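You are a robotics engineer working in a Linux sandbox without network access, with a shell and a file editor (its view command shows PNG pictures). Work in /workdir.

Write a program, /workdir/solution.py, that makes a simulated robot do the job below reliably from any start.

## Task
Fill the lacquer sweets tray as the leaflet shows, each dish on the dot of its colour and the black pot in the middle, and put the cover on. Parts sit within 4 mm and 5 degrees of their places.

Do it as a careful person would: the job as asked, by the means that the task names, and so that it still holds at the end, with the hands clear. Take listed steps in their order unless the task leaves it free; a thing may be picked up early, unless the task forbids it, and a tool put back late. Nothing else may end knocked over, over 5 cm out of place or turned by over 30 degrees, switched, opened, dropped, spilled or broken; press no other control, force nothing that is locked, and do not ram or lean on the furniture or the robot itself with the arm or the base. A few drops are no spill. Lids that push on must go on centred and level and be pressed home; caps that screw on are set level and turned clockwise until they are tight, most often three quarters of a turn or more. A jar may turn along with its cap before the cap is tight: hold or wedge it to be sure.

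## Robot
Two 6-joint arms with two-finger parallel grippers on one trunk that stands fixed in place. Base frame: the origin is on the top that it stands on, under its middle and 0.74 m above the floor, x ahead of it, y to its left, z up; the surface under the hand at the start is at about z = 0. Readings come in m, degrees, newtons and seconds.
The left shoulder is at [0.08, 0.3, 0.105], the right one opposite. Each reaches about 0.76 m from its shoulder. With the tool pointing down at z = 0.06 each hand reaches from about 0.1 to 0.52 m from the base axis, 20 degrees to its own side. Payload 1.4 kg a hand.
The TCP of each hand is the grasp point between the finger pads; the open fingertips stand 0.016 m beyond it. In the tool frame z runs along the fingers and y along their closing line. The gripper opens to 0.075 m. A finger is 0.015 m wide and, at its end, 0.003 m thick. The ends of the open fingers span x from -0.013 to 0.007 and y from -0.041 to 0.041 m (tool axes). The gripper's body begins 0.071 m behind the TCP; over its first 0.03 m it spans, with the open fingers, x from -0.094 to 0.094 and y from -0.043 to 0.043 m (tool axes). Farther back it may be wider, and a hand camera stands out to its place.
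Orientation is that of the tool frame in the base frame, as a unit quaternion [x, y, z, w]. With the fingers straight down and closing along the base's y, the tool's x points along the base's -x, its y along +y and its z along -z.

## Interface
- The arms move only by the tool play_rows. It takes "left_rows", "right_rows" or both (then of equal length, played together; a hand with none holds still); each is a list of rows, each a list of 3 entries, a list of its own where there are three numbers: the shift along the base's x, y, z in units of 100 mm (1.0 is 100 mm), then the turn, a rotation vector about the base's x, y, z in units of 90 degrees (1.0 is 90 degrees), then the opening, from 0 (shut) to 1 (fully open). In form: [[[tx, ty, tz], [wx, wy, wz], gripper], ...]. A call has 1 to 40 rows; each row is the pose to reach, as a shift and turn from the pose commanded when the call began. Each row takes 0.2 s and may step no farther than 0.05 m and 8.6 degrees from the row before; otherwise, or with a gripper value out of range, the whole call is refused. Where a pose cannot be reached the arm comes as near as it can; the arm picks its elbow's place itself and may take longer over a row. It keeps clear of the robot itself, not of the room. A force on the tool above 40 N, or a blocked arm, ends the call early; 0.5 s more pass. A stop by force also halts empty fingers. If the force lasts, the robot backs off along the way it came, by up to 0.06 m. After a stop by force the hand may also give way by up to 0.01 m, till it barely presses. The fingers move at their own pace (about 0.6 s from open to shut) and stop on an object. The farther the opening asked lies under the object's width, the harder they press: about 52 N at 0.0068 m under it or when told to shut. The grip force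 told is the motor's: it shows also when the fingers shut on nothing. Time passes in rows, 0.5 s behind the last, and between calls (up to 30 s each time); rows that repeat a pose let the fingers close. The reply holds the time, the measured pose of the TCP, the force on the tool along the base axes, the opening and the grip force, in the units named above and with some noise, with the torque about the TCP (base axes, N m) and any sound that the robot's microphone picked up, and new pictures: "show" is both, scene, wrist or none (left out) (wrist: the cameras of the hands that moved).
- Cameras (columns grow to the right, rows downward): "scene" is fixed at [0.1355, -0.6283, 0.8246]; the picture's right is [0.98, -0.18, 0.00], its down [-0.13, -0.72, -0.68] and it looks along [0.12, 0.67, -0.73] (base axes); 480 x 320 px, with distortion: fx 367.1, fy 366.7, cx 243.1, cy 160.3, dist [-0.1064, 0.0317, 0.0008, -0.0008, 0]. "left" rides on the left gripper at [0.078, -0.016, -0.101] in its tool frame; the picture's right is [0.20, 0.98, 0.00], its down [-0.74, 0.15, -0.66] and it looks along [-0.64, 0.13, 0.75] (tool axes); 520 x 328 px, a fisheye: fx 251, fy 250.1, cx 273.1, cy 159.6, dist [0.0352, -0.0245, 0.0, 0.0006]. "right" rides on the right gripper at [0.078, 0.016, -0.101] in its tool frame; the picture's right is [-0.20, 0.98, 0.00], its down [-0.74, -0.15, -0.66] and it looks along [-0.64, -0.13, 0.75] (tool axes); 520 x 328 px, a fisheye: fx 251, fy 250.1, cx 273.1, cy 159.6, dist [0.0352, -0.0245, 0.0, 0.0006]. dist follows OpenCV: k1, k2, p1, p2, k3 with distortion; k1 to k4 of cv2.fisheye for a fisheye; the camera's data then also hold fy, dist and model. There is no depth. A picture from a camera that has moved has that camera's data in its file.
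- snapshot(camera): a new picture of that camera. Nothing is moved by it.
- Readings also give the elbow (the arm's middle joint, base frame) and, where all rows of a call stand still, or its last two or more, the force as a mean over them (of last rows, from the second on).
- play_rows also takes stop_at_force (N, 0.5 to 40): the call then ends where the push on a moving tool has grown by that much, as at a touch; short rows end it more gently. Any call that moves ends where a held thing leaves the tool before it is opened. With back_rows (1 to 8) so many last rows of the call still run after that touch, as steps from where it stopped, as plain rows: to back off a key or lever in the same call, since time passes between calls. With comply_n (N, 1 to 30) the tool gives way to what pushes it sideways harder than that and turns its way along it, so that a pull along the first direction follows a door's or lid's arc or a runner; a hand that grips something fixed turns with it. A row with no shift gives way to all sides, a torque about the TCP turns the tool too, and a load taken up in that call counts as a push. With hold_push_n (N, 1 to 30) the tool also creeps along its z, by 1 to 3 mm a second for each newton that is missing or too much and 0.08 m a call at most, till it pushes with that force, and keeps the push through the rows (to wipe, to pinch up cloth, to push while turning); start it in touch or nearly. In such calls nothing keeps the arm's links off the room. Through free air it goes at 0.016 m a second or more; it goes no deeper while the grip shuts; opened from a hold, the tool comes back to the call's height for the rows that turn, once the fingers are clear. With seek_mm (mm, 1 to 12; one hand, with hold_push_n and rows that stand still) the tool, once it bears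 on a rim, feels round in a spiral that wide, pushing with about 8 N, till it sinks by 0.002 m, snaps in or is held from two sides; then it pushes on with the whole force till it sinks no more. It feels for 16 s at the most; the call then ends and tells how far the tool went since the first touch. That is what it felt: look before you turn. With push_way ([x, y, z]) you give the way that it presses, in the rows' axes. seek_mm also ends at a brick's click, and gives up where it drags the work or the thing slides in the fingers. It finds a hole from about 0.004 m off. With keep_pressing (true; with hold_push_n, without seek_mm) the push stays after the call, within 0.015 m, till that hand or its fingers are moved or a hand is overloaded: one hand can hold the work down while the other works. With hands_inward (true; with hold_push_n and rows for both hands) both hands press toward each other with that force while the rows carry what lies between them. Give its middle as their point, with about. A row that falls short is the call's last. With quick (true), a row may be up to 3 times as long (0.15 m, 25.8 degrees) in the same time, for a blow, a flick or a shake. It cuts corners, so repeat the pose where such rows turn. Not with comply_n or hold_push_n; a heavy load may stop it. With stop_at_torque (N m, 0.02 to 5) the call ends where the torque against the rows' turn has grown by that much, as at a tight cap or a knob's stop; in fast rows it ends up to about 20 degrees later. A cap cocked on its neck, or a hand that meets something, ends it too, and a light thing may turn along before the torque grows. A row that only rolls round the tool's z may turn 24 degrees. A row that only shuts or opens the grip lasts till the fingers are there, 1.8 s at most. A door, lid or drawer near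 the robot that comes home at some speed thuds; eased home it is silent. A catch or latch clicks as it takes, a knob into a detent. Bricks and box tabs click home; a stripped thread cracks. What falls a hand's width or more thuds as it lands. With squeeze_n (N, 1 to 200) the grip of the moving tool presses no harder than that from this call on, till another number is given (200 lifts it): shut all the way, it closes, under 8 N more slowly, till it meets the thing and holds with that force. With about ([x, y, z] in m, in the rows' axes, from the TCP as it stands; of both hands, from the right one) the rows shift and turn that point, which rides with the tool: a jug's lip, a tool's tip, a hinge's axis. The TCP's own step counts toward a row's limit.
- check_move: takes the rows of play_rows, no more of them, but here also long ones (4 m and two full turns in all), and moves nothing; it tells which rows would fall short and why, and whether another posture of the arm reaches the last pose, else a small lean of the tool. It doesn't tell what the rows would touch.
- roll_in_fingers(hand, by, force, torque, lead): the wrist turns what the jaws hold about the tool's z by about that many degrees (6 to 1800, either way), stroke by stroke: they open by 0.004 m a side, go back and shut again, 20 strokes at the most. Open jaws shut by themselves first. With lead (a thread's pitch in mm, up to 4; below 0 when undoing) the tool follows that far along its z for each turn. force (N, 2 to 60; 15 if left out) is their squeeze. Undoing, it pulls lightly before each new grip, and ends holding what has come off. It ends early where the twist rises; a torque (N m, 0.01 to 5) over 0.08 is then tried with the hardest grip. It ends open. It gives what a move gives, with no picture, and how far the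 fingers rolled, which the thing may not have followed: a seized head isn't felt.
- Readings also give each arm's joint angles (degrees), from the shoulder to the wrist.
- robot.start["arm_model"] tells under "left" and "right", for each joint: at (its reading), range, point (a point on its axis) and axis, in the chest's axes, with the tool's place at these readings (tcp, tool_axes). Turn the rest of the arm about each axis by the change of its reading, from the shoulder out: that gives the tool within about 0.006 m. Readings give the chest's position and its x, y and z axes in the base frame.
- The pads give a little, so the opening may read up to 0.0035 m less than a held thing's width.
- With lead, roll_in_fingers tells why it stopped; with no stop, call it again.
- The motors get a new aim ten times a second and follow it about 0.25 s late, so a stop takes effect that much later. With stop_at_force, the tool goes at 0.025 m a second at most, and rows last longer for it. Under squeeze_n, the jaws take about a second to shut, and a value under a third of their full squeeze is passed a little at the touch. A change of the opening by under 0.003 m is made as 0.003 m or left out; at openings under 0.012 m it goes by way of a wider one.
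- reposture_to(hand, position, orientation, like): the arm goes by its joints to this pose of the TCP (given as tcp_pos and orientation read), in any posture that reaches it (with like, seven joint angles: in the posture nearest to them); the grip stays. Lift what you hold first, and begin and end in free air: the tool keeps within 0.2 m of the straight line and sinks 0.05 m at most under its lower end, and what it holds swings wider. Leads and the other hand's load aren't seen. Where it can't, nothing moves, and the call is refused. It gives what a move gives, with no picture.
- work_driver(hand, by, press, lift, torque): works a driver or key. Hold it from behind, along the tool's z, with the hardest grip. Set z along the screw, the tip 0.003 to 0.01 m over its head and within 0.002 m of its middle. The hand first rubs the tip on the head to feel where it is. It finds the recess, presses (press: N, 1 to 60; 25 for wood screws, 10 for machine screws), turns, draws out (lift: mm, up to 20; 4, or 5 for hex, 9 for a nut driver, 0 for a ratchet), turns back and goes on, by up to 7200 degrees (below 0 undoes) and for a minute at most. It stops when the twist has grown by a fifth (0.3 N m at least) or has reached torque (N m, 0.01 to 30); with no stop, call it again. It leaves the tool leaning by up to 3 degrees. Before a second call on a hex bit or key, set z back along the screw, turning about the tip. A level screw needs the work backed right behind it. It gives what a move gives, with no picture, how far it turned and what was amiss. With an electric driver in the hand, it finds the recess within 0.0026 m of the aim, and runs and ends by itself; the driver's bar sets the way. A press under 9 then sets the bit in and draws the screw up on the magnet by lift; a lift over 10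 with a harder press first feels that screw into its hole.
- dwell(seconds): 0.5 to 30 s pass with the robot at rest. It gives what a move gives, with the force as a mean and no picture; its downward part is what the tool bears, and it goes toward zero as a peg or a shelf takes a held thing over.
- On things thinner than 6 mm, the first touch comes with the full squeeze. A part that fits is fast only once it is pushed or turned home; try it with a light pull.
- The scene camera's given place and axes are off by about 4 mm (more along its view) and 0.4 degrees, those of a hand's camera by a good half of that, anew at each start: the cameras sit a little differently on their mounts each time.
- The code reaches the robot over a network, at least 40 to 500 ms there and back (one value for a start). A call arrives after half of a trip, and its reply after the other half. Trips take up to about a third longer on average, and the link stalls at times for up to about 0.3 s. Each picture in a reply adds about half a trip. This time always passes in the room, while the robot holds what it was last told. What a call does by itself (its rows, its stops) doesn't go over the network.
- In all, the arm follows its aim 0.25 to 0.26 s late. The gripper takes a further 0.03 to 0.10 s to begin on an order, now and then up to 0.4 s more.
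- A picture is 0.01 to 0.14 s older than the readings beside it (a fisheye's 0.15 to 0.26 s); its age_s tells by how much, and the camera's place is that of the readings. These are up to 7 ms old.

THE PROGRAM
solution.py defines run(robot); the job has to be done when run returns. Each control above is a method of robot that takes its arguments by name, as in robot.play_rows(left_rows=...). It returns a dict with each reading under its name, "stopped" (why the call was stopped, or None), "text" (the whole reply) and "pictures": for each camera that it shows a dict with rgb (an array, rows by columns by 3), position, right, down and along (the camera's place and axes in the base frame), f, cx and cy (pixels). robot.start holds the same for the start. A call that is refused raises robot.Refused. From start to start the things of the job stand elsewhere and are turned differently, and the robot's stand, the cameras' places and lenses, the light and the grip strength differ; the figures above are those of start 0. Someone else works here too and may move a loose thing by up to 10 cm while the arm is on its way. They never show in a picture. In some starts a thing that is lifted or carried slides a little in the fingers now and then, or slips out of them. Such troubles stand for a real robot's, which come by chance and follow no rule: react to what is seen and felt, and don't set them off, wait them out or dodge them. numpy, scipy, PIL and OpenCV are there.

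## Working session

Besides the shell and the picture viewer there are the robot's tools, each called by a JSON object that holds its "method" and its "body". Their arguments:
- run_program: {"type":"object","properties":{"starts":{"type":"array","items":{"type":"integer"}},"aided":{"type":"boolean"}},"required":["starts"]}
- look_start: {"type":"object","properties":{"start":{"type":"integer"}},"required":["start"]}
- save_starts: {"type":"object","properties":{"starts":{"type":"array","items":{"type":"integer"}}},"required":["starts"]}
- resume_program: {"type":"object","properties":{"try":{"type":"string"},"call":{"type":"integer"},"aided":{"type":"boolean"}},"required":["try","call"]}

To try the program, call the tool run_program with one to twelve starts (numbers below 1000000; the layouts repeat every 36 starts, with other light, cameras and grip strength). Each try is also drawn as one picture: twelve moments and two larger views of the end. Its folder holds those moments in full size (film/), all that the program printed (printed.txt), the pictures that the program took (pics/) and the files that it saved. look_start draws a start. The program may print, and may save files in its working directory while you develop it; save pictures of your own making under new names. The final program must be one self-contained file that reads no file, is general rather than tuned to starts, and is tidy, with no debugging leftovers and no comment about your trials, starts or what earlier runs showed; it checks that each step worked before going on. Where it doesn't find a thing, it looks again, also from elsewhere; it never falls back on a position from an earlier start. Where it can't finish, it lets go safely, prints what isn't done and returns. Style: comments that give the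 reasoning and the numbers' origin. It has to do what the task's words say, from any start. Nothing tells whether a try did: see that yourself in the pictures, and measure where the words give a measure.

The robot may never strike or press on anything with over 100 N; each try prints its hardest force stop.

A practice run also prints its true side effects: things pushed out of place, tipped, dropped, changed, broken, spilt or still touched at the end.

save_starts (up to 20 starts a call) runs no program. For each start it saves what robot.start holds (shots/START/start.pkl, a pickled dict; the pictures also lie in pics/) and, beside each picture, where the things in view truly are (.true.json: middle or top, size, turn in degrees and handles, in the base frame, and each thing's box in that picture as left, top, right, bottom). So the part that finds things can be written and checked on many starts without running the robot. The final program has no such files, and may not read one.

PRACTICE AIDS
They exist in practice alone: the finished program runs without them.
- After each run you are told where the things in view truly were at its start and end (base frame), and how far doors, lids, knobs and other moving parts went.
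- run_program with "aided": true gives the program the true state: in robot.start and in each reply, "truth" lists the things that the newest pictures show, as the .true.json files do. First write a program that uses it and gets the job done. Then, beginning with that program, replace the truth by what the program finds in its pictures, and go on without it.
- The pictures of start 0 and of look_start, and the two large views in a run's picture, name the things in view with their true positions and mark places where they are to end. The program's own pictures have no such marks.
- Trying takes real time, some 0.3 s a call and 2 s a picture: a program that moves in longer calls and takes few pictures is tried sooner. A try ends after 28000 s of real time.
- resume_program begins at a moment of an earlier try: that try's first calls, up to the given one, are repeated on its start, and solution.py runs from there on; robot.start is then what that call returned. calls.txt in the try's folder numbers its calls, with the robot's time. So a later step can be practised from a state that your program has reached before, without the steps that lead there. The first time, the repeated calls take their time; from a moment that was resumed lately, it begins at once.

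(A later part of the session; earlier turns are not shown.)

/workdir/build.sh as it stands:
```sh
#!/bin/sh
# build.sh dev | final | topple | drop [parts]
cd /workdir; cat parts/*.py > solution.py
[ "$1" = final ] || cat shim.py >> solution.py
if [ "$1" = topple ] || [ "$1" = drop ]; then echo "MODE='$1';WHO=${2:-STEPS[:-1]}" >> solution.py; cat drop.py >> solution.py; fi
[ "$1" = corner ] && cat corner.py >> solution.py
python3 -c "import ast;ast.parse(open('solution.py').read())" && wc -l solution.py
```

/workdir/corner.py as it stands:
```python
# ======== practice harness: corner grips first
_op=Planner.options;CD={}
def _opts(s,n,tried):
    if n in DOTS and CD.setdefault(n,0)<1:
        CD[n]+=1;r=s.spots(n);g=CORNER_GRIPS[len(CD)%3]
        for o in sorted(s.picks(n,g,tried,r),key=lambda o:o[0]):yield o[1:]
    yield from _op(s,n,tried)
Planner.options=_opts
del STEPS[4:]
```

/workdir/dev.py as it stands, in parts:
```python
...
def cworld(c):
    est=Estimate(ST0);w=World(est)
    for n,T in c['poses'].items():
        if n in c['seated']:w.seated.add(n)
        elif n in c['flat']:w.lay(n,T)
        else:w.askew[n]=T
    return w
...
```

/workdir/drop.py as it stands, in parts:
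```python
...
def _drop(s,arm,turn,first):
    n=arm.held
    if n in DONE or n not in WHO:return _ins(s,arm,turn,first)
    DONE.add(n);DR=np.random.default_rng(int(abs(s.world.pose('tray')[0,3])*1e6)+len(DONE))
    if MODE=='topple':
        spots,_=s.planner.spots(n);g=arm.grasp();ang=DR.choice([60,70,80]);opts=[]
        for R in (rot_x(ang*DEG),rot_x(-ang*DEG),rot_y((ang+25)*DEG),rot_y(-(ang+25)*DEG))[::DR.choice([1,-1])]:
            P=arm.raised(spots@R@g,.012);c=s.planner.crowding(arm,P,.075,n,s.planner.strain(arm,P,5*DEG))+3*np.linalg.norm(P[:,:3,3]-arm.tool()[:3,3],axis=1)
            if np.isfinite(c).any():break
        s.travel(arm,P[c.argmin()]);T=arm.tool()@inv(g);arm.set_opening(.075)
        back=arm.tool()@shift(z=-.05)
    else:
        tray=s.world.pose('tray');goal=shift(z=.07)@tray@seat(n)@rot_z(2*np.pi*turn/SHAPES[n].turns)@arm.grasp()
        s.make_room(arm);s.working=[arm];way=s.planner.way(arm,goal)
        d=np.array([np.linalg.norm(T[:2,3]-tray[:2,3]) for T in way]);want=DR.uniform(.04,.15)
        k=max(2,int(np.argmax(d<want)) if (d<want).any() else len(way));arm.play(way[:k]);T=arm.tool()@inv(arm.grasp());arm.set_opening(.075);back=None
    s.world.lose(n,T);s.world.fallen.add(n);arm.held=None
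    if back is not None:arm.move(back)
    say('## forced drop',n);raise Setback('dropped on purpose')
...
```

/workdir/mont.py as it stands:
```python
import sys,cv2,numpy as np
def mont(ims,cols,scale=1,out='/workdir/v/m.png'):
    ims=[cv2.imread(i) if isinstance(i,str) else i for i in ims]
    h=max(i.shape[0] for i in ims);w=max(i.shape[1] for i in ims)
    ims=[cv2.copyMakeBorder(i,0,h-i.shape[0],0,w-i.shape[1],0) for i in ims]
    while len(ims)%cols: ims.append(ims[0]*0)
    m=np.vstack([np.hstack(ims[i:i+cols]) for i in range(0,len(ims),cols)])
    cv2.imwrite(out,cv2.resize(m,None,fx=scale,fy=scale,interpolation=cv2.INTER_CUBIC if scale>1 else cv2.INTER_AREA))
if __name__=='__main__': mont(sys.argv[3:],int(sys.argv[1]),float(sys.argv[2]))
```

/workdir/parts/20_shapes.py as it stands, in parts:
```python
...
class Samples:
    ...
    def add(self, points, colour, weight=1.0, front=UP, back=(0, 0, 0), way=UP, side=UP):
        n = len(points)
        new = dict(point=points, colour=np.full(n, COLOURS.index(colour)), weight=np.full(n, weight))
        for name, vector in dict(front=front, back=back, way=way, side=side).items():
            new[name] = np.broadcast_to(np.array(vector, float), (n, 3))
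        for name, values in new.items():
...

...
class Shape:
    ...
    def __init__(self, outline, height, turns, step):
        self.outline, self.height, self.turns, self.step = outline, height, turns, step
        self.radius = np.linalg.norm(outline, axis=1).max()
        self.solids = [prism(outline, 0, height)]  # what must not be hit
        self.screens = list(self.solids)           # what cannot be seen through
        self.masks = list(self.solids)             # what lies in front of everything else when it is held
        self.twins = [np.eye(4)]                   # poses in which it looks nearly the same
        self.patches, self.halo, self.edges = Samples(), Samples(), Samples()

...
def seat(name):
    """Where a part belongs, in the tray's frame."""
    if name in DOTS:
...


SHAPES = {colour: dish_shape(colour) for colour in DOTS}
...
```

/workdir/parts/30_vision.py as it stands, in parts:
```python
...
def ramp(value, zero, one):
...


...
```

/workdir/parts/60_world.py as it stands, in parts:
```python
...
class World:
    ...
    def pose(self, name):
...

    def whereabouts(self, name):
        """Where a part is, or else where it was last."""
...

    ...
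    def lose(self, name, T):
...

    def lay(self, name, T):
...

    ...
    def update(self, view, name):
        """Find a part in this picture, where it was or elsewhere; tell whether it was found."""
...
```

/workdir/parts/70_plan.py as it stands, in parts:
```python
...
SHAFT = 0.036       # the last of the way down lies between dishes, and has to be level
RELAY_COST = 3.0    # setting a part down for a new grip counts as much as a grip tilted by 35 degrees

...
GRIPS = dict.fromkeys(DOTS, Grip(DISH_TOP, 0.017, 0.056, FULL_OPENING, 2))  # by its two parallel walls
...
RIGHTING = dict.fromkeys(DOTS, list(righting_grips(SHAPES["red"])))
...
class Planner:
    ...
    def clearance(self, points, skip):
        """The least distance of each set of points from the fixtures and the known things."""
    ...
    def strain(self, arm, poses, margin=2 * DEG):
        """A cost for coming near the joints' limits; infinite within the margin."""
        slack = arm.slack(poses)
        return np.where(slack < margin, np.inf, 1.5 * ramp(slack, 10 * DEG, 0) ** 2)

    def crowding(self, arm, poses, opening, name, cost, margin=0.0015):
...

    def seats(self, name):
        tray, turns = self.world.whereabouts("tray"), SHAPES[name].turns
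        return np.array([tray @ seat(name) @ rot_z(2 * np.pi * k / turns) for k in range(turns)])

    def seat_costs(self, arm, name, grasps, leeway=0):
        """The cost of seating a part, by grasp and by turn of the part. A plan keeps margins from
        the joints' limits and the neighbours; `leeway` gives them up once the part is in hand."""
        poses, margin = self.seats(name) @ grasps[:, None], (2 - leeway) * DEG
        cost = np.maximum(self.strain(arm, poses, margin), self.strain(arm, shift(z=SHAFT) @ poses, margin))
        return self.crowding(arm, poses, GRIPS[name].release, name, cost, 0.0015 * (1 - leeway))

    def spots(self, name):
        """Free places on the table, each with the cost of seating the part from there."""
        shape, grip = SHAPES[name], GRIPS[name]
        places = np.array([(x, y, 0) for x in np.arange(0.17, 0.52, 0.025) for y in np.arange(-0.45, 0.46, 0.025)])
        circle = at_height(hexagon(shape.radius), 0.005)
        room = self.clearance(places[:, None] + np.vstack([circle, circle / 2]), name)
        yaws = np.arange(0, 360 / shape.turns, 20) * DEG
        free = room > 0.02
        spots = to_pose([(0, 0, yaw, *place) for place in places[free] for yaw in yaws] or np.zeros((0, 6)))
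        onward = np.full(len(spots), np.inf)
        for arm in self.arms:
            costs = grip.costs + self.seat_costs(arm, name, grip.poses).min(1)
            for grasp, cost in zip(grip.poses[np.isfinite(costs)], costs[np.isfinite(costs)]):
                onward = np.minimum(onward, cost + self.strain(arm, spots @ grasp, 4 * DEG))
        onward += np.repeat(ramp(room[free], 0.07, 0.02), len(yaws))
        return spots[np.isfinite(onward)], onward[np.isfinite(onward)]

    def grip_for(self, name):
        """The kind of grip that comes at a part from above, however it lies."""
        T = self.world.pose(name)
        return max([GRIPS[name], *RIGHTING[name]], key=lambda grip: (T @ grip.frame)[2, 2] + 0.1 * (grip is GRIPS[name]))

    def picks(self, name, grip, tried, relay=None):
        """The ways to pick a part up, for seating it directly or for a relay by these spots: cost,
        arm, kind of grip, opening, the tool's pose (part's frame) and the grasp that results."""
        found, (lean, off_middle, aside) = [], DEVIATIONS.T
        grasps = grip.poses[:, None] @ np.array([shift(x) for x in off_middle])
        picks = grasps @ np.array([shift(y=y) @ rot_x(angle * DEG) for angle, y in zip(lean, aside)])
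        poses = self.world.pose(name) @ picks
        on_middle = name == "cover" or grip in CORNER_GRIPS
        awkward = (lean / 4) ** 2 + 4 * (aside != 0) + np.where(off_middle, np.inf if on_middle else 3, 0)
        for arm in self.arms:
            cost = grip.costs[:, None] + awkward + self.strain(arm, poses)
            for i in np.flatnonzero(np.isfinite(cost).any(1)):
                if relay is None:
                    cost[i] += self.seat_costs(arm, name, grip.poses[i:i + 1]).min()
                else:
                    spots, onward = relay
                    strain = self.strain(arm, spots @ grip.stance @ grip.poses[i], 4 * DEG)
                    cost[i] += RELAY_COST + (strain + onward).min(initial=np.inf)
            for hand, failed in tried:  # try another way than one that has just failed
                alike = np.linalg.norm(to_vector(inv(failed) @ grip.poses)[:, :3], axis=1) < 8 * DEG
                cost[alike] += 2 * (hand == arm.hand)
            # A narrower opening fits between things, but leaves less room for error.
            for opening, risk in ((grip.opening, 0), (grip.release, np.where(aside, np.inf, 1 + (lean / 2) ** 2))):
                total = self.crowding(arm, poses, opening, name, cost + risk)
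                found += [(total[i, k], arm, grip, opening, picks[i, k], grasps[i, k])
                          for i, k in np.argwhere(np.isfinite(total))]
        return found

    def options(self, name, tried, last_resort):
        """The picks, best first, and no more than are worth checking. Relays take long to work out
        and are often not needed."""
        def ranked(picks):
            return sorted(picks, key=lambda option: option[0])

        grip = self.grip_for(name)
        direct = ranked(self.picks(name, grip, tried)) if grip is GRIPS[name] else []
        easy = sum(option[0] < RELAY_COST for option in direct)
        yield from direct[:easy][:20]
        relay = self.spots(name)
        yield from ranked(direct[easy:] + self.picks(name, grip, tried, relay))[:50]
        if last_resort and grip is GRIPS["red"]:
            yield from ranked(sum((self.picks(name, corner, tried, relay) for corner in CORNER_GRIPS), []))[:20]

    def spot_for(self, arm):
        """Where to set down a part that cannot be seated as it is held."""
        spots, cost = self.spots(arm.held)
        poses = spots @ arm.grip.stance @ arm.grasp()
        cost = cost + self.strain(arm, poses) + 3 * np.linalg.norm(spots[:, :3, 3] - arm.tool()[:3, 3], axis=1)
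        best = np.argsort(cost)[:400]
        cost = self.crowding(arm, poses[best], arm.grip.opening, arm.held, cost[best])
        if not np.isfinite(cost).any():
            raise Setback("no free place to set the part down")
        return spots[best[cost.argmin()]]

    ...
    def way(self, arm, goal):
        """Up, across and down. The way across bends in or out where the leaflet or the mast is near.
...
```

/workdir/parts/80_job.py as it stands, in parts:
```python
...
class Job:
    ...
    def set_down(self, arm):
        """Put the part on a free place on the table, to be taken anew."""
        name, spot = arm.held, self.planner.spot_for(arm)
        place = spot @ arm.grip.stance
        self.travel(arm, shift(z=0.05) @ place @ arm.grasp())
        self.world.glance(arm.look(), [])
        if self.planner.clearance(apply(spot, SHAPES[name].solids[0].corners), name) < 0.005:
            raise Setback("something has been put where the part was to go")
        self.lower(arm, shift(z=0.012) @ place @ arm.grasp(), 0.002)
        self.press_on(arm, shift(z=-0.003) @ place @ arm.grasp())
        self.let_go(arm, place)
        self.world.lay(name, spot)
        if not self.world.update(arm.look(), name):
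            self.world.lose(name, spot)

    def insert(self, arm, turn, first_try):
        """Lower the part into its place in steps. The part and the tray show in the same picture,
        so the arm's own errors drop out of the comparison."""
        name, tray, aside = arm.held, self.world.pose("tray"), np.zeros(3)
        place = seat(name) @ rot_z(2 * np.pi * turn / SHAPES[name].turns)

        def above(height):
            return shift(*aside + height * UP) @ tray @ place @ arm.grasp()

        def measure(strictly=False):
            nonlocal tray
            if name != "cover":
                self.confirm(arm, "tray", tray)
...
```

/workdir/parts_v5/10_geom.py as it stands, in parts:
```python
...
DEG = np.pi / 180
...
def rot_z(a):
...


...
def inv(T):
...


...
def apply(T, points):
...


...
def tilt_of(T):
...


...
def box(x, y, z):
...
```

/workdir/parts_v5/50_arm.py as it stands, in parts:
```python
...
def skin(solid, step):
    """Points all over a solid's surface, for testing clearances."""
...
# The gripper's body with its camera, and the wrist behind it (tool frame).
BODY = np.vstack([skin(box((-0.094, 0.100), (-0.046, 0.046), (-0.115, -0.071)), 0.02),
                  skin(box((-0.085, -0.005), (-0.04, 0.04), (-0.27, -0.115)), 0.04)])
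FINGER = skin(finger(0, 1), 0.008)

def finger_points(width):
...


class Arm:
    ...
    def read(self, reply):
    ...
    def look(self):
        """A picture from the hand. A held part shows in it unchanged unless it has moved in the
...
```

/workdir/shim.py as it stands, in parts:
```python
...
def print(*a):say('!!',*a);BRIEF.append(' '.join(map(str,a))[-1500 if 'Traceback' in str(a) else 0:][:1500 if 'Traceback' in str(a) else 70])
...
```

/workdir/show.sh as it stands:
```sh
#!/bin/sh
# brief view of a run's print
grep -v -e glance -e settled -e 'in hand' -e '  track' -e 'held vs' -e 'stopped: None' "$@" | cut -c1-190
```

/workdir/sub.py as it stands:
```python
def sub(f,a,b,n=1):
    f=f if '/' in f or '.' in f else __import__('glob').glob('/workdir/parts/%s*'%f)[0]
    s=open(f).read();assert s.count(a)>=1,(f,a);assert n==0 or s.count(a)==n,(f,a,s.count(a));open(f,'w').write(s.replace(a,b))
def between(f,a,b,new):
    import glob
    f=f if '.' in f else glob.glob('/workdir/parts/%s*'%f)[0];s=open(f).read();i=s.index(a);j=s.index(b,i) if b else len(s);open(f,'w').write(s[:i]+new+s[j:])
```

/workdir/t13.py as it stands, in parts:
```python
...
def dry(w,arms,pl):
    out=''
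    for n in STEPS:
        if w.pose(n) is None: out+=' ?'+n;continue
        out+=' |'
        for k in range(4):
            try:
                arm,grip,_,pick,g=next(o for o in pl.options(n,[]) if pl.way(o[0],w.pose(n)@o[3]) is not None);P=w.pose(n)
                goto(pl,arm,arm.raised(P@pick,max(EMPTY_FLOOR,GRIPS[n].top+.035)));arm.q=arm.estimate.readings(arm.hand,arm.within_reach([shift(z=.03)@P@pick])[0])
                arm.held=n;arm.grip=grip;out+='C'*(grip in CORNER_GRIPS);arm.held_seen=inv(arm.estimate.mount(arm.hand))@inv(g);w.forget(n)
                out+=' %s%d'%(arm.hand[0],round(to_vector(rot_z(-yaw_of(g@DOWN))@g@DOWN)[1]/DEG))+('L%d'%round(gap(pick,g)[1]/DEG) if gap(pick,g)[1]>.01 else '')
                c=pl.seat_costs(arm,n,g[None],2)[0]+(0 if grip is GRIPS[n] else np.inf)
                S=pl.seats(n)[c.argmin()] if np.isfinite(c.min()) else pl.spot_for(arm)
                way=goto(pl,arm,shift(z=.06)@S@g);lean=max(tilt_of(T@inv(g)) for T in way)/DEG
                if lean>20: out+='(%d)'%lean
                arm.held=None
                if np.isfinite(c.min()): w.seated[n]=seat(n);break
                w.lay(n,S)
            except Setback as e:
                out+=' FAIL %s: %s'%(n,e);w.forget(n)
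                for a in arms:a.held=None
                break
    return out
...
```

View /workdir/runs/023_start30/film.png

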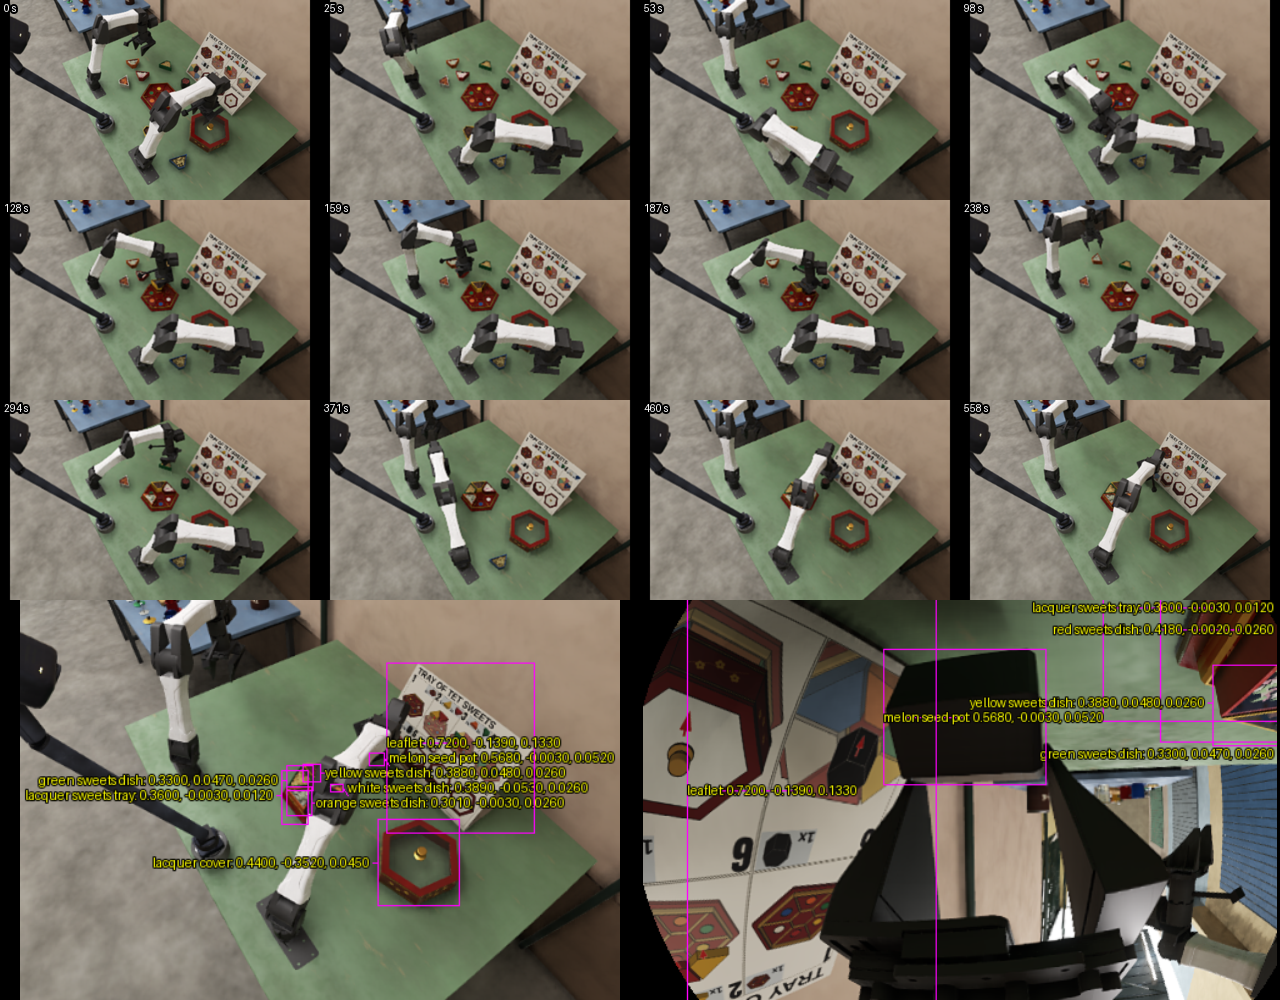

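```bash
cd /workdir && cat > t64.py <<'EOF'
exec(open('dev.py').read())
for n in ('pot','red'):
  for k,g in enumerate(RIGHTING[n]):
    if n=='pot' and 0<k<6:continue
    P=g.stance@g.poses[::2];z=apply(P,BODY)[...,2].min(-1);zf=apply(P,finger_points(g.width+.008))[...,2].min(-1)
    print(n,k,'w %.0f lean %.0f'%(g.width*1e3,tilt_of(g.stance@g.frame)/DEG),'body',(z[::2]*1e3).round().astype(int),'fing',(zf[::2]*1e3).round().astype(int))
EOF
python3 t64.py
```

```text
pot 0 w 56 lean 63 body [-2  8 17 27 35 35 27 18  8 -1] fing [ 10  11  11  10  10  10  11  11   7   0]
pot 6 w 50 lean 57 body [  2  14  26  37  47  47  37  26  14   3] fing [ 17  17  17  17  17  17  18  17  17  11]
red 0 w 36 lean 53 body [-1 13 26 38 50 50 39 27 14  1] fing [ 20  21  21  20  20  20  21  21  20  17]
red 1 w 36 lean 47 body [ 16  31  46  60  72  72  60  46  32  17] fing [ 36  36  36  36  36  36  36  36  35  35]
red 2 w 36 lean 43 body [  7  23  39  54  67  67  54  39  24   8] fing [ 26  26  26  26  26  26  26  26  26  25]
red 3 w 36 lean 47 body [ 16  31  46  60  72  72  60  46  32  17] fing [ 36  36  36  36  36  36  36  36  35  35]
red 4 w 57 lean 67 body [-8  0  9 17 24 24 17  9  1 -7] fing [ 4  4  4  4  4  4  4  2 -4 -9]
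```

```bash
cd /workdir && cat > e3.py <<'EOF'
from sub import *
sub('50','''BODY = np.vstack([skin(box((-0.094, 0.100), (-0.046, 0.046), (-0.115, -0.071)), 0.02),
                  skin(box((-0.085, -0.005), (-0.04, 0.04), (-0.27, -0.115)), 0.04)])
''','''HOUSING = box((-0.094, 0.100), (-0.046, 0.046), (-0.115, -0.071))
BODY = np.vstack([skin(HOUSING, 0.02), skin(box((-0.085, -0.005), (-0.04, 0.04), (-0.27, -0.115)), 0.04)])
''')
sub('70','''        """A cost for coming near the joints' limits; infinite within the margin."""
        slack = arm.slack(poses)
        return np.where(slack < margin, np.inf, 1.5 * ramp(slack, 10 * DEG, 0) ** 2)
''','''        """A cost for coming near the joints' limits; infinite within the margin, and where
        the gripper's body would meet the table."""
        slack, height = arm.slack(poses), apply(poses, HOUSING.corners)[..., 2].min(-1)
        return np.where((slack < margin) | (height < 0.006), np.inf, 1.5 * ramp(slack, 10 * DEG, 0) ** 2)
''')
sub('20','''        self.radius = np.linalg.norm(outline, axis=1).max()
''','''        self.radius = np.linalg.norm(outline, axis=1).max()
        self.symmetries = np.array([rot_z(2 * np.pi * k / turns) for k in range(turns)])
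''')
between('70','    def seats(','    def seat_costs','')
sub('70','''        poses, margin = self.seats(name) @ grasps[:, None], (2 - leeway) * DEG
''','''        seats = self.world.whereabouts("tray") @ seat(name) @ SHAPES[name].symmetries
        poses, margin = seats @ grasps[:, None], (2 - leeway) * DEG
''')
sub('80','place = seat(name) @ rot_z(2 * np.pi * turn / SHAPES[name].turns)','place = seat(name) @ SHAPES[name].symmetries[turn]')
sub('70','''    def spots(self, name):
        """Free places on the table, each with the cost of seating the part from there."""
        shape, grip = SHAPES[name], GRIPS[name]
''','''    def spots(self, name, grip):
        """The poses in which a part can be set on the table from this kind of grip, each with the cost
        of seating it from there. A toppled part that cannot be righted as it is held is only moved,
        as it lies, to where an upright hand reaches it."""
        shape, usual = SHAPES[name], GRIPS[name]
''')
between('70','        onward = np.full(len(spots), np.inf)','    def grip_for','''        onward = np.full(len(spots), HOPELESS)
        for arm in self.arms:
            costs = usual.costs + self.seat_costs(arm, name, usual.poses).min(1)
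            for grasp, cost in zip(usual.poses[np.isfinite(costs)], costs[np.isfinite(costs)]):
                onward = np.minimum(onward, cost + self.strain(arm, spots @ grasp, 4 * DEG))
        onward += np.repeat(ramp(room[free], 0.07, 0.02), len(yaws))
        spots, onward = (spots[:, None] @ shape.symmetries).reshape(-1, 4, 4), np.repeat(onward, shape.turns)
        if grip not in RIGHTING[name]:
            return spots, onward
        lying, upright = spots @ inv(grip.frame), grip.poses[grip.costs < 0.3]
        regrip = np.min([self.strain(arm, lying @ pose, 4 * DEG) for arm in self.arms for pose in upright], axis=0)
        return np.r_[spots @ grip.stance, lying], np.r_[onward, onward + 2 * RELAY_COST + np.minimum(regrip, HOPELESS)]

''')
sub('70','''RELAY_COST = 3.0 ''','''HOPELESS = 100.0    # the cost of a spot that is good only for getting rid of a part
RELAY_COST = 3.0 ''')
sub('70','strain = self.strain(arm, spots @ grip.stance @ grip.poses[i], 4 * DEG)','strain = self.strain(arm, spots @ grip.poses[i], 4 * DEG)')
sub('70','''        relay = self.spots(name)
''','''        spots, onward = self.spots(name, grip)
        relay = spots[onward < HOPELESS], onward[onward < HOPELESS]
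''')
sub('70','''        spots, cost = self.spots(arm.held)
        poses = spots @ arm.grip.stance @ arm.grasp()
''','''        spots, cost = self.spots(arm.held, arm.grip)
        poses = spots @ arm.grasp()
''')
sub('80','''        name, spot = arm.held, self.planner.spot_for(arm)
        place = spot @ arm.grip.stance
''','''        name, place = arm.held, self.planner.spot_for(arm)
''')
sub('80','self.planner.clearance(apply(spot, SHAPES','self.planner.clearance(apply(place, SHAPES')
sub('80','''        self.world.lay(name, spot)
        if not self.world.update(arm.look(), name):
            self.world.lose(name, spot)
''','''        if tilt_of(place) < 60 * DEG:  # it then comes to rest on its bottom
            self.world.lay(name, place @ inv(arm.grip.stance))
        if not self.world.update(arm.look(), name):
            self.world.lose(name, place)
''')
sub('drop.py','s.planner.spots(n);','s.planner.spots(n,arm.grip);')
sub('t13.py','arm,grip,_,pick,g=next(o for o in pl.options(n,[]) if pl.way(o[0],w.pose(n)@o[3])','_,arm,grip,_,pick,g=next(o for o in pl.options(n,[],True) if pl.way(o[1],w.pose(n)@o[4])')
sub('t13.py','pl.seats(n)[c.argmin()]',"w.pose('tray')@seat(n)@SHAPES[n].symmetries[c.argmin()]")
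sub('t13.py','w.seated[n]=seat(n)','w.seated.add(n)')
EOF
python3 e3.py && ./build.sh dev && (python3 t13.py $(seq 0 17) > /tmp/a.txt & python3 t13.py $(seq 18 35) > /tmp/b.txt; wait; cat /tmp/a.txt /tmp/b.txt)
```

```text
1988 solution.py
 0  7s  | l5 l0 | l0 | l0 | l0 | l0 | r10L5 | l-20 | r-20
 1  9s  | l-15 | l0 | l0 l0 | l0 l0 ?white | l0 | l0 | r10 l0
 2 11s  | l-30 | l0 | l10 | l-15 l0 | l0 | l-5L5 | l0 | r-10 l5
 3  6s  | l-5 | l-10 | l0 l0 | l0 | l15 | r5L5 | r-15 | r5(20)
 4  4s  | l0 | l0 | l0 | l0 | l0 | r0 | l0 | r-20
 5  9s  | l0 | l0 | l-10 | l0 l-5 | l-10 | r-25 | l-10 | r0 l5
 6  7s  | r0 | l-10 | l-35 | l0 r-10 | l5 | r0 l-15 | r10 | r-15
 7  7s  | l0 | l20 | l5L5 | l0 | l0 | l-10 | l5 | r5 l0
 8 10s  | l5 | l-5 | l-5 l0 | l-5 | l-20L5 l0 | l-10 | l10 | r0 l5
 9 11s  | l0 | l0 l0 | l0 | l0 | l5 | r0 l0 | l-25 | r0 l5
10 10s  | l-5 | l-15 l0 | l-10L10 | l0 | l0 | r5 | l-15 | r0 l5
11  5s  | l0 | l0 | l5 l0 | l10L5 | l-5L5 | l0 | l0 | l10L5
12  5s  | l0 | l-15 | l-10 | l0 | l5 | r0 | l0 | r-10
13  6s  | r-5 | r0 | r5 | l0 | l5 r0 | r0 | r5 | r0
14  5s  | l0 | l-5 | l0 r-10 | l-10 | l-15 | r0 r-20 | l-15 | r-25
15  4s  | r10 | r-15 | r-5 | l-35 r0 | r-5 | r0 | r-20 | r5
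16  9s  | l-5 l-5 | l-15 | r0 | l0 | l0 r-5 | r25 r0 | l30 | r10
17  5s  | r0 | l0 | l25 | l-20 | l0 | r0 l-10 | l10(22) | r15
18  3s  | l-15 | l0 ?orange | l0 | l0 | r20 | l-10 | r-15
19  6s  | r0 | r0 | l0 r5 | l0 r-5 | l0 | r-10 | l-35 | r5(21)
20  7s  | r-5 | r0 r0 | r-5 | r-5 | r0 | r0 r0 | l5 r0 | r5
21  8s  | r-20 | l-10L5 | l0 | l0 | l-10 r-5 | r20 | l5 | r-10
22  7s  | r5 | l0 l-10 | l0 l0 | l-5 | r5 | r0 | l0 | r0
23 12s  | l0 l0 | l0L5 | l-5 l0 | l0 | l15L5 | l-5 | l-25 | r0 l5
24  6s  | r0 | l-25 r10(24) | r0 | l5 | l0 r0 | r0 | r15(25) | r0
25  6s  | r10 | l-5 | r-10 | l0 l-5 | l-5 | r0 | l-10 | r0
26  8s  | l0 | l0 | l0 | l10 l0 | l-5 ?blue | l-10 | r5 l5(20)
27  8s  | r5 r0 | r0 | r0 | l0 r0 | l-20 | r0 r0 | r-20 | r0
28  5s  | r-15 | l0 r-5 | l-10 | l-25 | l-15 | r5 l0 | l-20 | r-15
29  6s  | r0 | r5 | r-5 | l0L5 | l0 r0 | r10 | l-20 | r10(30)
30  5s  | l-10 | l-10 | l0 l0 | l-10 | l10 | r0 | r-25 | r-10
31  6s  | r0 | l0 l-10 | r-20 | l-5 | r0 | r0 r0 | l-25 | r0
32  6s  | r0 | l5 | l0 | l-5 | l0 | r0 | l0 | r0
33  5s  | r0 r-15 | l-25 | l-5 | l-15 | r5 | r-5 | l-15 | r10
34  4s  | l-5 | l-10 | l-25 | l-10 | l-25 | r5 r-15 | l-25 | r-20
35  4s  | r20(20) | l0 r15 | r-15 | l5 | r-10 | r-5 | l-25 | r15
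```

```bash
cd /workdir && ./build.sh topple "['yellow','orange','white','pot']"
```

```text
2025 solution.py
```

{"method": "run_program", "body": {"starts": [31,32,33,13], "aided": true}}

```text
start 31: the program ran to its end; ended at 607 s after 553 calls; force stops 0; side effects: none; picture: runs/024_start31/film.png
truly, at the start (base frame, m): lacquer sweets tray middle [0.232, -0.083, 0.012], turned 161.0 degrees; red sweets dish middle [0.383, 0.159, 0.018], turned -48.0 degrees; yellow sweets dish middle [0.279, -0.378, 0.018], turned -138.0 degrees; green sweets dish middle [0.362, 0.347, 0.018], turned 104.0 degrees; orange sweets dish middle [0.531, -0.049, 0.018], turned -110.0 degrees; blue sweets dish middle [0.218, -0.533, 0.018], turned 106.0 degrees; white sweets dish middle [0.19, 0.151, 0.018], turned -36.0 degrees; melon seed pot middle [0.592, 0.176, 0.028], turned 156.0 degrees; lacquer cover middle [0.48, -0.388, 0.045], turned -81.0 degrees; leaflet middle [0.729, -0.102, 0.133], turned -89.0 degrees
truly, at the end (base frame, m): lacquer sweets tray middle [0.232, -0.083, 0.012], turned 161.0 degrees; red sweets dish middle [0.383, 0.159, 0.018], turned -48.0 degrees; yellow sweets dish middle [0.298, -0.447, 0.018], turned -148.0 degrees; green sweets dish middle [0.362, 0.347, 0.018], turned 104.0 degrees; orange sweets dish middle [0.531, -0.049, 0.018], turned -110.0 degrees; blue sweets dish middle [0.192, -0.04, 0.026], turned 41.0 degrees; white sweets dish middle [0.174, -0.093, 0.026], turned 101.0 degrees; melon seed pot middle [0.231, -0.083, 0.036], turned 162.0 degrees; lacquer cover middle [0.23, -0.083, 0.053], turned -19.0 degrees
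white: dropped on purpose
## white ok 0
## blue ok 0
pot: no clear way
## pot ok 0
## cover ok 0
Not in place: yellow, red, orange, green
cpu 84 real 865

start 32: the program ran to its end; ended at 156 s after 49 calls; force stops 0; side effects: none; picture: runs/024_start32/film.png
truly, at the start (base frame, m): lacquer sweets tray middle [0.2, -0.02, 0.012], turned 90.0 degrees; red sweets dish middle [0.492, 0.017, 0.018], turned -96.0 degrees; yellow sweets dish middle [0.234, -0.212, 0.018], turned -39.0 degrees; green sweets dish middle [0.523, 0.237, 0.018], turned 1.0 degrees; orange sweets dish middle [0.243, 0.247, 0.018], turned 84.0 degrees; blue sweets dish middle [0.212, -0.388, 0.018], turned -33.0 degrees; white sweets dish middle [0.38, 0.251, 0.018], turned 38.0 degrees; melon seed pot middle [0.379, 0.119, 0.028], turned -52.0 degrees; lacquer cover middle [0.461, -0.279, 0.045], turned 106.0 degrees; leaflet middle [0.715, 0.006, 0.133], turned -87.0 degrees
truly, at the end (base frame, m): lacquer sweets tray middle [0.2, -0.02, 0.012], turned 90.0 degrees; red sweets dish middle [0.492, 0.017, 0.018], turned -96.0 degrees; yellow sweets dish middle [0.271, -0.23, 0.018], turned 60.0 degrees; green sweets dish middle [0.523, 0.237, 0.018], turned 1.0 degrees; orange sweets dish middle [0.243, 0.247, 0.018], turned 84.0 degrees; blue sweets dish middle [0.212, -0.388, 0.018], turned -33.0 degrees; white sweets dish middle [0.38, 0.251, 0.018], turned 38.0 degrees; melon seed pot middle [0.379, 0.119, 0.028], turned -52.0 degrees; lacquer cover middle [0.461, -0.279, 0.045], turned 106.0 degrees
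## cover lost
## cover FAILED 0
withdrawing: no clear way
withdrawing: no clear way
withdrawing: no clear way
withdrawing: no clear way
Not in place: yellow, red, orange, green, white, blue, pot, cover
cpu 81 real 261

start 33: the program ran to its end; ended at 241 s after 128 calls; force stops 0; side effects: none; picture: runs/024_start33/film.png
truly, at the start (base frame, m): lacquer sweets tray middle [0.41, -0.008, 0.012], turned -174.0 degrees; red sweets dish middle [0.165, 0.195, 0.018], turned 54.0 degrees; yellow sweets dish middle [0.204, -0.195, 0.018], turned 3.0 degrees; green sweets dish middle [0.445, 0.245, 0.018], turned -11.0 degrees; orange sweets dish middle [0.295, 0.202, 0.018], turned -94.0 degrees; blue sweets dish middle [0.259, -0.422, 0.018], turned -151.0 degrees; white sweets dish middle [0.169, -0.01, 0.018], turned -41.0 degrees; melon seed pot middle [0.481, 0.354, 0.028], turned 7.0 degrees; lacquer cover middle [0.46, -0.271, 0.045], turned -99.0 degrees; leaflet middle [0.743, 0.066, 0.133], turned -97.0 degrees
truly, at the end (base frame, m): lacquer sweets tray middle [0.41, -0.008, 0.012], turned -174.0 degrees; red sweets dish middle [0.416, -0.066, 0.026], turned -174.0 degrees; yellow sweets dish middle [0.463, -0.033, 0.026], turned -114.0 degrees; green sweets dish middle [0.445, 0.245, 0.018], turned -11.0 degrees; orange sweets dish middle [0.254, 0.143, 0.018], turned 12.0 degrees; blue sweets dish middle [0.259, -0.422, 0.018], turned -151.0 degrees; white sweets dish middle [0.169, -0.01, 0.018], turned -41.0 degrees; melon seed pot middle [0.481, 0.354, 0.028], turned 7.0 degrees; lacquer cover middle [0.417, -0.233, 0.045], turned -100.0 degrees
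cover: no clear way
## cover FAILED 0
withdrawing: no clear way
withdrawing: no clear way
withdrawing: no clear way
withdrawing: no clear way
Not in place: orange, green, white, blue, pot, cover
cpu 68 real 390

start 13: the program ran to its end; ended at 575 s after 289 calls; force stops 0; side effects: none; picture: runs/024_start13/film.png
truly, at the start (base frame, m): lacquer sweets tray middle [0.36, -0.1, 0.012], turned -90.0 degrees; red sweets dish middle [0.129, 0.086, 0.018], turned -91.0 degrees; yellow sweets dish middle [0.355, -0.289, 0.018], turned 174.0 degrees; green sweets dish middle [0.349, 0.298, 0.018], turned -131.0 degrees; orange sweets dish middle [0.17, -0.06, 0.018], turned -53.0 degrees; blue sweets dish middle [0.203, -0.503, 0.018], turned 141.0 degrees; white sweets dish middle [0.22, 0.259, 0.018], turned -35.0 degrees; melon seed pot middle [0.333, 0.103, 0.028], turned -141.0 degrees; lacquer cover middle [0.422, -0.441, 0.045], turned -179.0 degrees; leaflet middle [0.734, -0.086, 0.133], turned -80.0 degrees
truly, at the end (base frame, m): lacquer sweets tray middle [0.36, -0.1, 0.012], turned -90.0 degrees; red sweets dish middle [0.419, -0.102, 0.026], turned -90.0 degrees; yellow sweets dish middle [0.389, -0.051, 0.026], turned -30.0 degrees; green sweets dish middle [0.331, -0.05, 0.026], turned 30.0 degrees; orange sweets dish middle [0.302, -0.101, 0.026], turned 90.0 degrees; blue sweets dish middle [0.33, -0.15, 0.026], turned 150.0 degrees; white sweets dish middle [0.388, -0.15, 0.026], turned -150.0 degrees; melon seed pot middle [0.258, 0.12, 0.028], turned 40.0 degrees; lacquer cover middle [0.422, -0.443, 0.045], turned -179.0 degrees
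cover: no clear way
## cover FAILED 0
withdrawing: no clear way
withdrawing: no clear way
withdrawing: no clear way
withdrawing: no clear way
Not in place: pot, cover
cpu 84 real 835
```

```bash
cd /workdir && for s in 31 32 33 13; do echo "=== $s"; ./show.sh runs/024_start$s/diag.txt | grep -v -e 'flat fit' -e 'stopped: None' -e 'find .* NONE' | uniq -f2 | awk '/no clear way/{c++; if(c>3)next} {print}' | cut -c1-170 | head -42; done
```

```text
=== 31
 33    46 survey red[383.1 158.4] yellow[277.4 -382.8] green[360.9 348.1] orange[533.4 -52.6] blue[216.6 -538.5] white[188.3 149.1] pot[595.2 175.5] cover[478.4 -391.1] t
 34    46 == pick yellow right tilt 0 lean 0 open 75  dev [  0.0] at [277.4 -382.8   0.0] ptilt 0 q [-12.7  -0.2 125.8  54.4  -0.0 -55.3]
 46    96 ## forced drop yellow
 46    96 !! yellow: dropped on purpose
 47    98    play right {} stopped: right hand out of reach, approached  width 75.0 F [  0.5  -0.3  -2.0] [ 64.8 -28.0 -40.9][ -5.2  56.5  57.8]
 47    98 !! looking round: right hand out of reach, approached as far as the arm can
 48    98    play right {} stopped: right hand out of reach, approached  width 75.0 F [  0.8   0.3  -1.4] [ 64.9 -28.1 -40.9][-58.3  56.6  53.2]
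 48    98 !! looking round: right hand out of reach, approached as far as the arm can
 49   100    play right {} stopped: right hand out of reach, approached  width 75.0 F [  2.8   2.5  -1.6] [ 67.7 -15.2 -21.8][-41.7 -20.9  51.9]
 49   100 !! looking round: right hand out of reach, approached as far as the arm can
 50   100    play right {} stopped: right hand out of reach, approached  width 75.0 F [  2.1   1.4  -1.6] [ 60.0 -41.1 -59.5][  0.2 126.0  51.9]
 50   100 !! looking round: right hand out of reach, approached as far as the arm can
 51   101    play right {} stopped: right hand out of reach, approached  width 75.0 F [  2.8   1.2  -1.7] [ 64.8 -28.2 -40.7][ 95.1  56.5  51.9]
 51   101 !! looking round: right hand out of reach, approached as far as the arm can
 51   101 !! ## yellow lost
 51   101 !! ## yellow FAILED 0
 52   103    play right {} stopped: right hand out of reach, approached  width 75.0 F [  2.5   1.2  -0.8] [ 62.4 -35.4 -51.3][128.1  97.1  51.9]
 52   103 !! red: right hand out of reach, approached as far as the arm can
 53   104    play right {} stopped: right hand out of reach, approached  width 75.0 F [  0.8   1.3  -1.2] [ 62.4 -35.4 -51.3][128.1  97.1  51.9]
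 53   104 !! red: right hand out of reach, approached as far as the arm can
 54   106    play right {} stopped: right hand out of reach, approached  width 75.0 F [  1.8   0.5  -0.9] [ 62.4 -35.4 -51.3][128.1  97.1  51.8]
 54   106 !! red: right hand out of reach, approached as far as the arm can
 55   108    play right {} stopped: right hand out of reach, approached  width 75.0 F [  1.4   1.8  -1.4] [ 62.4 -35.4 -51.3][128.1  97.1  51.8]
 55   108 !! red: right hand out of reach, approached as far as the arm can
 56   109    play right {} stopped: right hand out of reach, approached  width 75.0 F [  1.1   1.5  -0.3] [ 62.4 -35.4 -51.3][128.1  97.1  51.8]
 56   109 !! red: right hand out of reach, approached as far as the arm can
 57   111    play right {} stopped: right hand out of reach, approached  width 75.0 F [  1.5   1.5  -0.6] [ 62.4 -35.4 -51.3][128.1  97.1  51.8]
 57   111 !! red: right hand out of reach, approached as far as the arm can
 58   112    play right {} stopped: right hand out of reach, approached  width 75.0 F [  1.5   1.2  -0.7] [ 62.4 -35.4 -51.3][128.1  97.1  51.8]
 58   112 !! red: right hand out of reach, approached as far as the arm can
 59   114    play right {} stopped: right hand out of reach, approached  width 75.0 F [  2.0   0.1  -1.7] [ 62.4 -35.4 -51.3][128.1  97.1  51.8]
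 59   114 !! red: right hand out of reach, approached as far as the arm can
 60   116    play right {} stopped: right hand out of reach, approached  width 75.0 F [  0.5   0.5  -1.1] [ 62.4 -35.4 -51.3][128.1  97.1  51.8]
 60   116 !! red: right hand out of reach, approached as far as the arm can
 61   117    play right {} stopped: right hand out of reach, approached  width 75.0 F [  0.3   0.7  -1.3] [ 62.4 -35.4 -51.3][128.1  97.1  51.8]
 61   117 !! red: right hand out of reach, approached as far as the arm can
 62   119    play right {} stopped: right hand out of reach, approached  width 75.0 F [  1.1   0.9  -0.4] [ 62.4 -35.4 -51.3][128.1  97.1  51.8]
 62   119 !! red: right hand out of reach, approached as far as the arm can
 63   120    play right {} stopped: right hand out of reach, approached  width 75.0 F [  0.8   0.5  -1.4] [ 62.3 -35.4 -51.3][128.1  97.0  51.8]
 63   120 !! red: right hand out of reach, approached as far as the arm can
 64   122    play right {} stopped: right hand out of reach, approached  width 75.0 F [  0.5   0.2  -0.9] [ 62.3 -35.4 -51.3][128.1  97.0  51.8]
 64   122 !! red: right hand out of reach, approached as far as the arm can
=== 32
 33    54 survey red[498.9  14.4] yellow[234.7 -217.1] green[531.1 237.1] orange[246.5 247.8] blue[211.5 -394.8] white[385.5 250.9] pot[386.4 115.2] cover[460.1 -283.9] t
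 34    54 == pick yellow right tilt 0 lean 0 open 75  dev [  0.0] at [234.7 -217.1   0.0] ptilt 0 q [ 15.6  -9.1 133.9  55.2   0.0  55.0]
 47   109 ## forced drop yellow
 47   109 !! yellow: dropped on purpose
 47   109 !! looking round: no clear way
 47   109 !! ## yellow lost
 47   109 !! ## yellow FAILED 0
 47   109 !! red: no clear way
 47   109 !! ## red FAILED 0
 47   109 !! orange: no clear way
 47   109 !! ## orange FAILED 0
 47   109 !! ## green FAILED 0
 47   109 !! ## white FAILED 0
 47   109 !! blue: no grip reaches both the part and its place
 48   109 survey red[498.6  14.6] yellow[262.7 -227.6] green[531.0 237.2] orange[246.4 248.2] blue[204.7 -385.4] white[385.4 251.1] pot[386.2 115.4] cover[459.9 -283.4] t
 48   109 !! blue: no grip reaches both the part and its place
 48   109 !! ## blue lost
 48   109 !! ## blue FAILED 0
 48   109 !! ## pot FAILED 0
 48   109 !! cover: no grip reaches both the part and its place
 49   109 survey red[498.6  14.6] yellow[262.7 -227.6] green[531.0 237.2] orange[246.4 248.2] blue[204.9 -385.6] white[385.4 251.1] pot[386.2 115.4] cover[454.0 -279.0] t
 49   109 !! cover: no grip reaches both the part and its place
 49   109 !! ## cover lost
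 49   109 !! ## cover FAILED 0
 49   109 !! Not in place: yellow, red, orange, green, white, blue, pot, cover
 49   109 !! cpu 81 real 261
=== 33
 33    44 survey red[162.3 197.1] yellow[201.0 -198.4] green[443.9 248.4] orange[293.9 205.1] blue[256.6 -427.3] white[165.0 -11.6] pot[482.5 361.0] cover[413.5 -235.6] t
 34    44 == pick yellow right tilt 0 lean 0 open 75  dev [  0.0] at [201.0 -198.4   0.0] ptilt 0 q [ 29.8 -10.3 134.8  55.5   0.0  26.7]
 44    87 == set down yellow
 48    96    play right {'stop_at_force': 15} stopped: stopped in row 4 (right hand): the f width 55.7 F [  1.7   0.2   1.6] [  0.1   0.1  -0.1][  0.9  -1.6  -3.4]
 49    97    play right {'stop_at_force': 15} stopped: stopped in row 3 (right hand): the f width 55.7 F [ -0.8  -0.6   1.2] [  0.2   0.3  -0.1][  0.4  -1.5  -3.3]
 53   100 == pick yellow right tilt 15 lean 0 open 75  dev [  0.0] at [193.2 -150.7   0.0] ptilt 0 q [ 47.4 -14.6 136.5  53.6 -14.3 -72.1]
 64   121 !! yellow: no clear way
 65   123 == insert yellow
 81   144 ** inspect yellow seated TRUE [  0.9   1.3   0.5] yaw -0 tilt 0
 81   144 !! ## yellow ok 0
 83   150 == pick red left tilt 25 lean 0 open 75  dev [  0.0] at [162.4 197.9   0.0] ptilt 0 q [-32.1 -26.7 144.5  64.2  24.9  94.7]
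 93   168 == insert red
108   190    RELAID green [ -1.8  -3.3 -122.7][ -1.0  11.2  -3.4]
111   194 ** inspect red seated TRUE [  0.1   0.1   0.5] yaw 0 tilt 0
111   194 !! ## red ok 0
112   194 == pick orange left tilt 5 lean 0 open 75  dev [  0.0] at [294.4 204.1   0.0] ptilt 0 q [-27.6   0.9 123.7  53.3   4.6  66.4]
114   199    RELAID green [  0.9  -0.4 123.7][ -0.9   8.3  -2.5]
125   221 !! orange: a pose is out of reach
125   221 !! looking round: no clear way
126   221 survey red[413.0 -67.7] yellow[460.0 -33.3] green[446.8 247.5] orange MISSING blue[257.2 -428.2] white[165.5 -10.8] pot[484.0 359.9] cover[414.4 -235.9] tray[40
126   221 !! ## orange lost
126   221 !! ## orange FAILED 0
126   221 !! green: no grip reaches both the part and its place
126   221 !! looking round: no clear way
127   221 survey red[413.0 -67.7] yellow[460.0 -33.3] green[449.9 236.6] orange MISSING blue[257.2 -428.2] white[165.5 -10.8] pot[484.0 359.9] cover[414.4 -235.9] tray[40
127   221 !! green: no grip reaches both the part and its place
127   221 !! ## green lost
127   221 !! ## green FAILED 0
127   221 !! ## white FAILED 0
127   221 !! ## blue FAILED 0
127   221 !! pot: no grip reaches both the part and its place
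128   221 survey red[413.0 -67.7] yellow[460.0 -33.3] green[450.2 236.4] orange[335.4  17.9] blue[257.2 -428.2] white[165.5 -10.8] pot[484.5 347.0] cover[414.4 -235.9] tr
128   221 !! pot: no grip reaches both the part and its place
128   221 !! ## pot lost
128   221 !! ## pot FAILED 0
128   221 !! ## cover FAILED 0
128   221 !! Not in place: orange, green, white, blue, pot, cover
128   221 !! cpu 68 real 390
=== 13
 33    51 survey red[126.6  85.5] yellow[354.8 -293.7] green[348.2 302.3] orange[168.8 -63.4] blue[202.8 -511.1] white[219.0 263.5] pot[335.3 105.6] cover[421.5 -445.1] t
 34    51 == pick yellow right tilt 5 lean 0 open 66  dev [  0.0] at [354.8 -293.7   0.0] ptilt 0 q [  0.2  21.3 101.0  62.7  -0.5   5.8]
 45    94 !! yellow: no clear way
 46    97 == insert yellow
 60   120 ** inspect yellow seated TRUE [  0.6  -1.3   0.5] yaw 0 tilt 0
 60   120 !! ## yellow ok 0
 61   120 == pick red right tilt 0 lean 0 open 75  dev [  0.0] at [126.4  86.1   0.0] ptilt 0 q [ 81.1  37.9  74.6  67.6  -0.0  -7.9]
 71   140 == insert red
 90   169 ** inspect red seated TRUE [  2.0   0.8   0.5] yaw 0 tilt 0
 90   169 !! ## red ok 0
 91   169 == pick orange right tilt 5 lean 0 open 75  dev [  0.0] at [168.2 -63.0   0.0] ptilt 0 q [ 54.0  -3.1 129.6  52.1  -4.8 106.4]
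103   198 ## forced drop orange
103   198 !! orange: dropped on purpose
106   210    find orange True sup 0.94 amt 155 match 0.86 [ -0.4  -0.5  31.6][169.9 147.6   2.0]
106   210 ## located orange tilt 0 [170.3 147.3  18.0] TRUE 0 [172.0 145.0  18.0]
108   216 == pick orange right tilt 5 lean 0 open 75  dev [  0.0] at [170.3 147.3   0.0] ptilt 0 q [ 74.0  50.0  52.7  73.5   3.4  42.4]
117   237 == insert orange
129   256 ** inspect orange seated TRUE [ -1.0  -0.2   0.5] yaw 0 tilt 0
129   256 !! ## orange ok 0
131   262 == pick green left tilt 5 lean 0 open 75  dev [  0.0] at [348.6 302.2   0.0] ptilt 0 q [  7.5  16.6 107.4  59.8   3.3 -41.1]
140   279 == insert green
158   309 ** inspect green seated TRUE [ -0.6  -1.3   0.5] yaw 0 tilt 0
158   309 !! ## green ok 0
159   309 == pick white left tilt 5 lean 0 open 75  dev [  0.0] at [218.2 261.9   0.0] ptilt 0 q [-18.7  -7.2 133.3  58.6  -1.4  15.8]
168   329 == set down white
172   339    play left {'stop_at_force': 15} stopped: stopped in row 4 (left hand): the fo width 55.8 F [ -0.5   1.2   0.0] [  0.1  -0.2  -0.6][  1.2  -1.3  -5.3]
173   340    play left {'stop_at_force': 15} stopped: stopped in row 3 (left hand): the fo width 55.8 F [  0.2   0.4   2.0] [  0.3  -0.1  -0.4][  1.3  -1.6  -4.9]
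179   352 == pick white right tilt 0 lean 0 open 75  dev [  0.0] at [167.1  77.5   0.0] ptilt 0 q [ 71.2  36.7  76.5  66.8   0.0  30.4]
192   383 ## forced drop white
192   383 !! white: dropped on purpose
195   394    find white True sup 0.96 amt 158 match 1.00 [ -1.1  -0.0 161.3][231.6 170.3  -0.3]
195   394 ## located white tilt 0 [231.0 170.5  18.0] TRUE 0 [232.0 168.0  18.0]
197   399 == pick white right tilt 10 lean 5 open 75  dev [  0.0] at [231.0 170.5   0.0] ptilt 0 q [ 68.6  51.8  49.2  73.5   9.7  86.5]
209   425 == insert white
223   447 ** inspect white seated TRUE [  0.8  -0.9   0.5] yaw 0 tilt 0
223   447 !! ## white ok 0
224   447 == pick blue right tilt 0 lean 0 open 75  dev [  0.0] at [202.5 -510.1   0.0] ptilt 0 q [-53.5   8.1 116.8  55.1  -0.0 -15.0]
234   468 == insert blue
252   496 ** inspect blue seated TRUE [  1.0   0.1   0.5] yaw 0 tilt 0
252   496 !! ## blue ok 0
253   496 == pick pot right tilt 15 lean 0 open 70  dev [  0.0] at [333.2 104.2   0.0] ptilt 0 q [ 56.1  47.5  52.2  65.8   4.1  15.4]
268   528 ## forced drop pot
```

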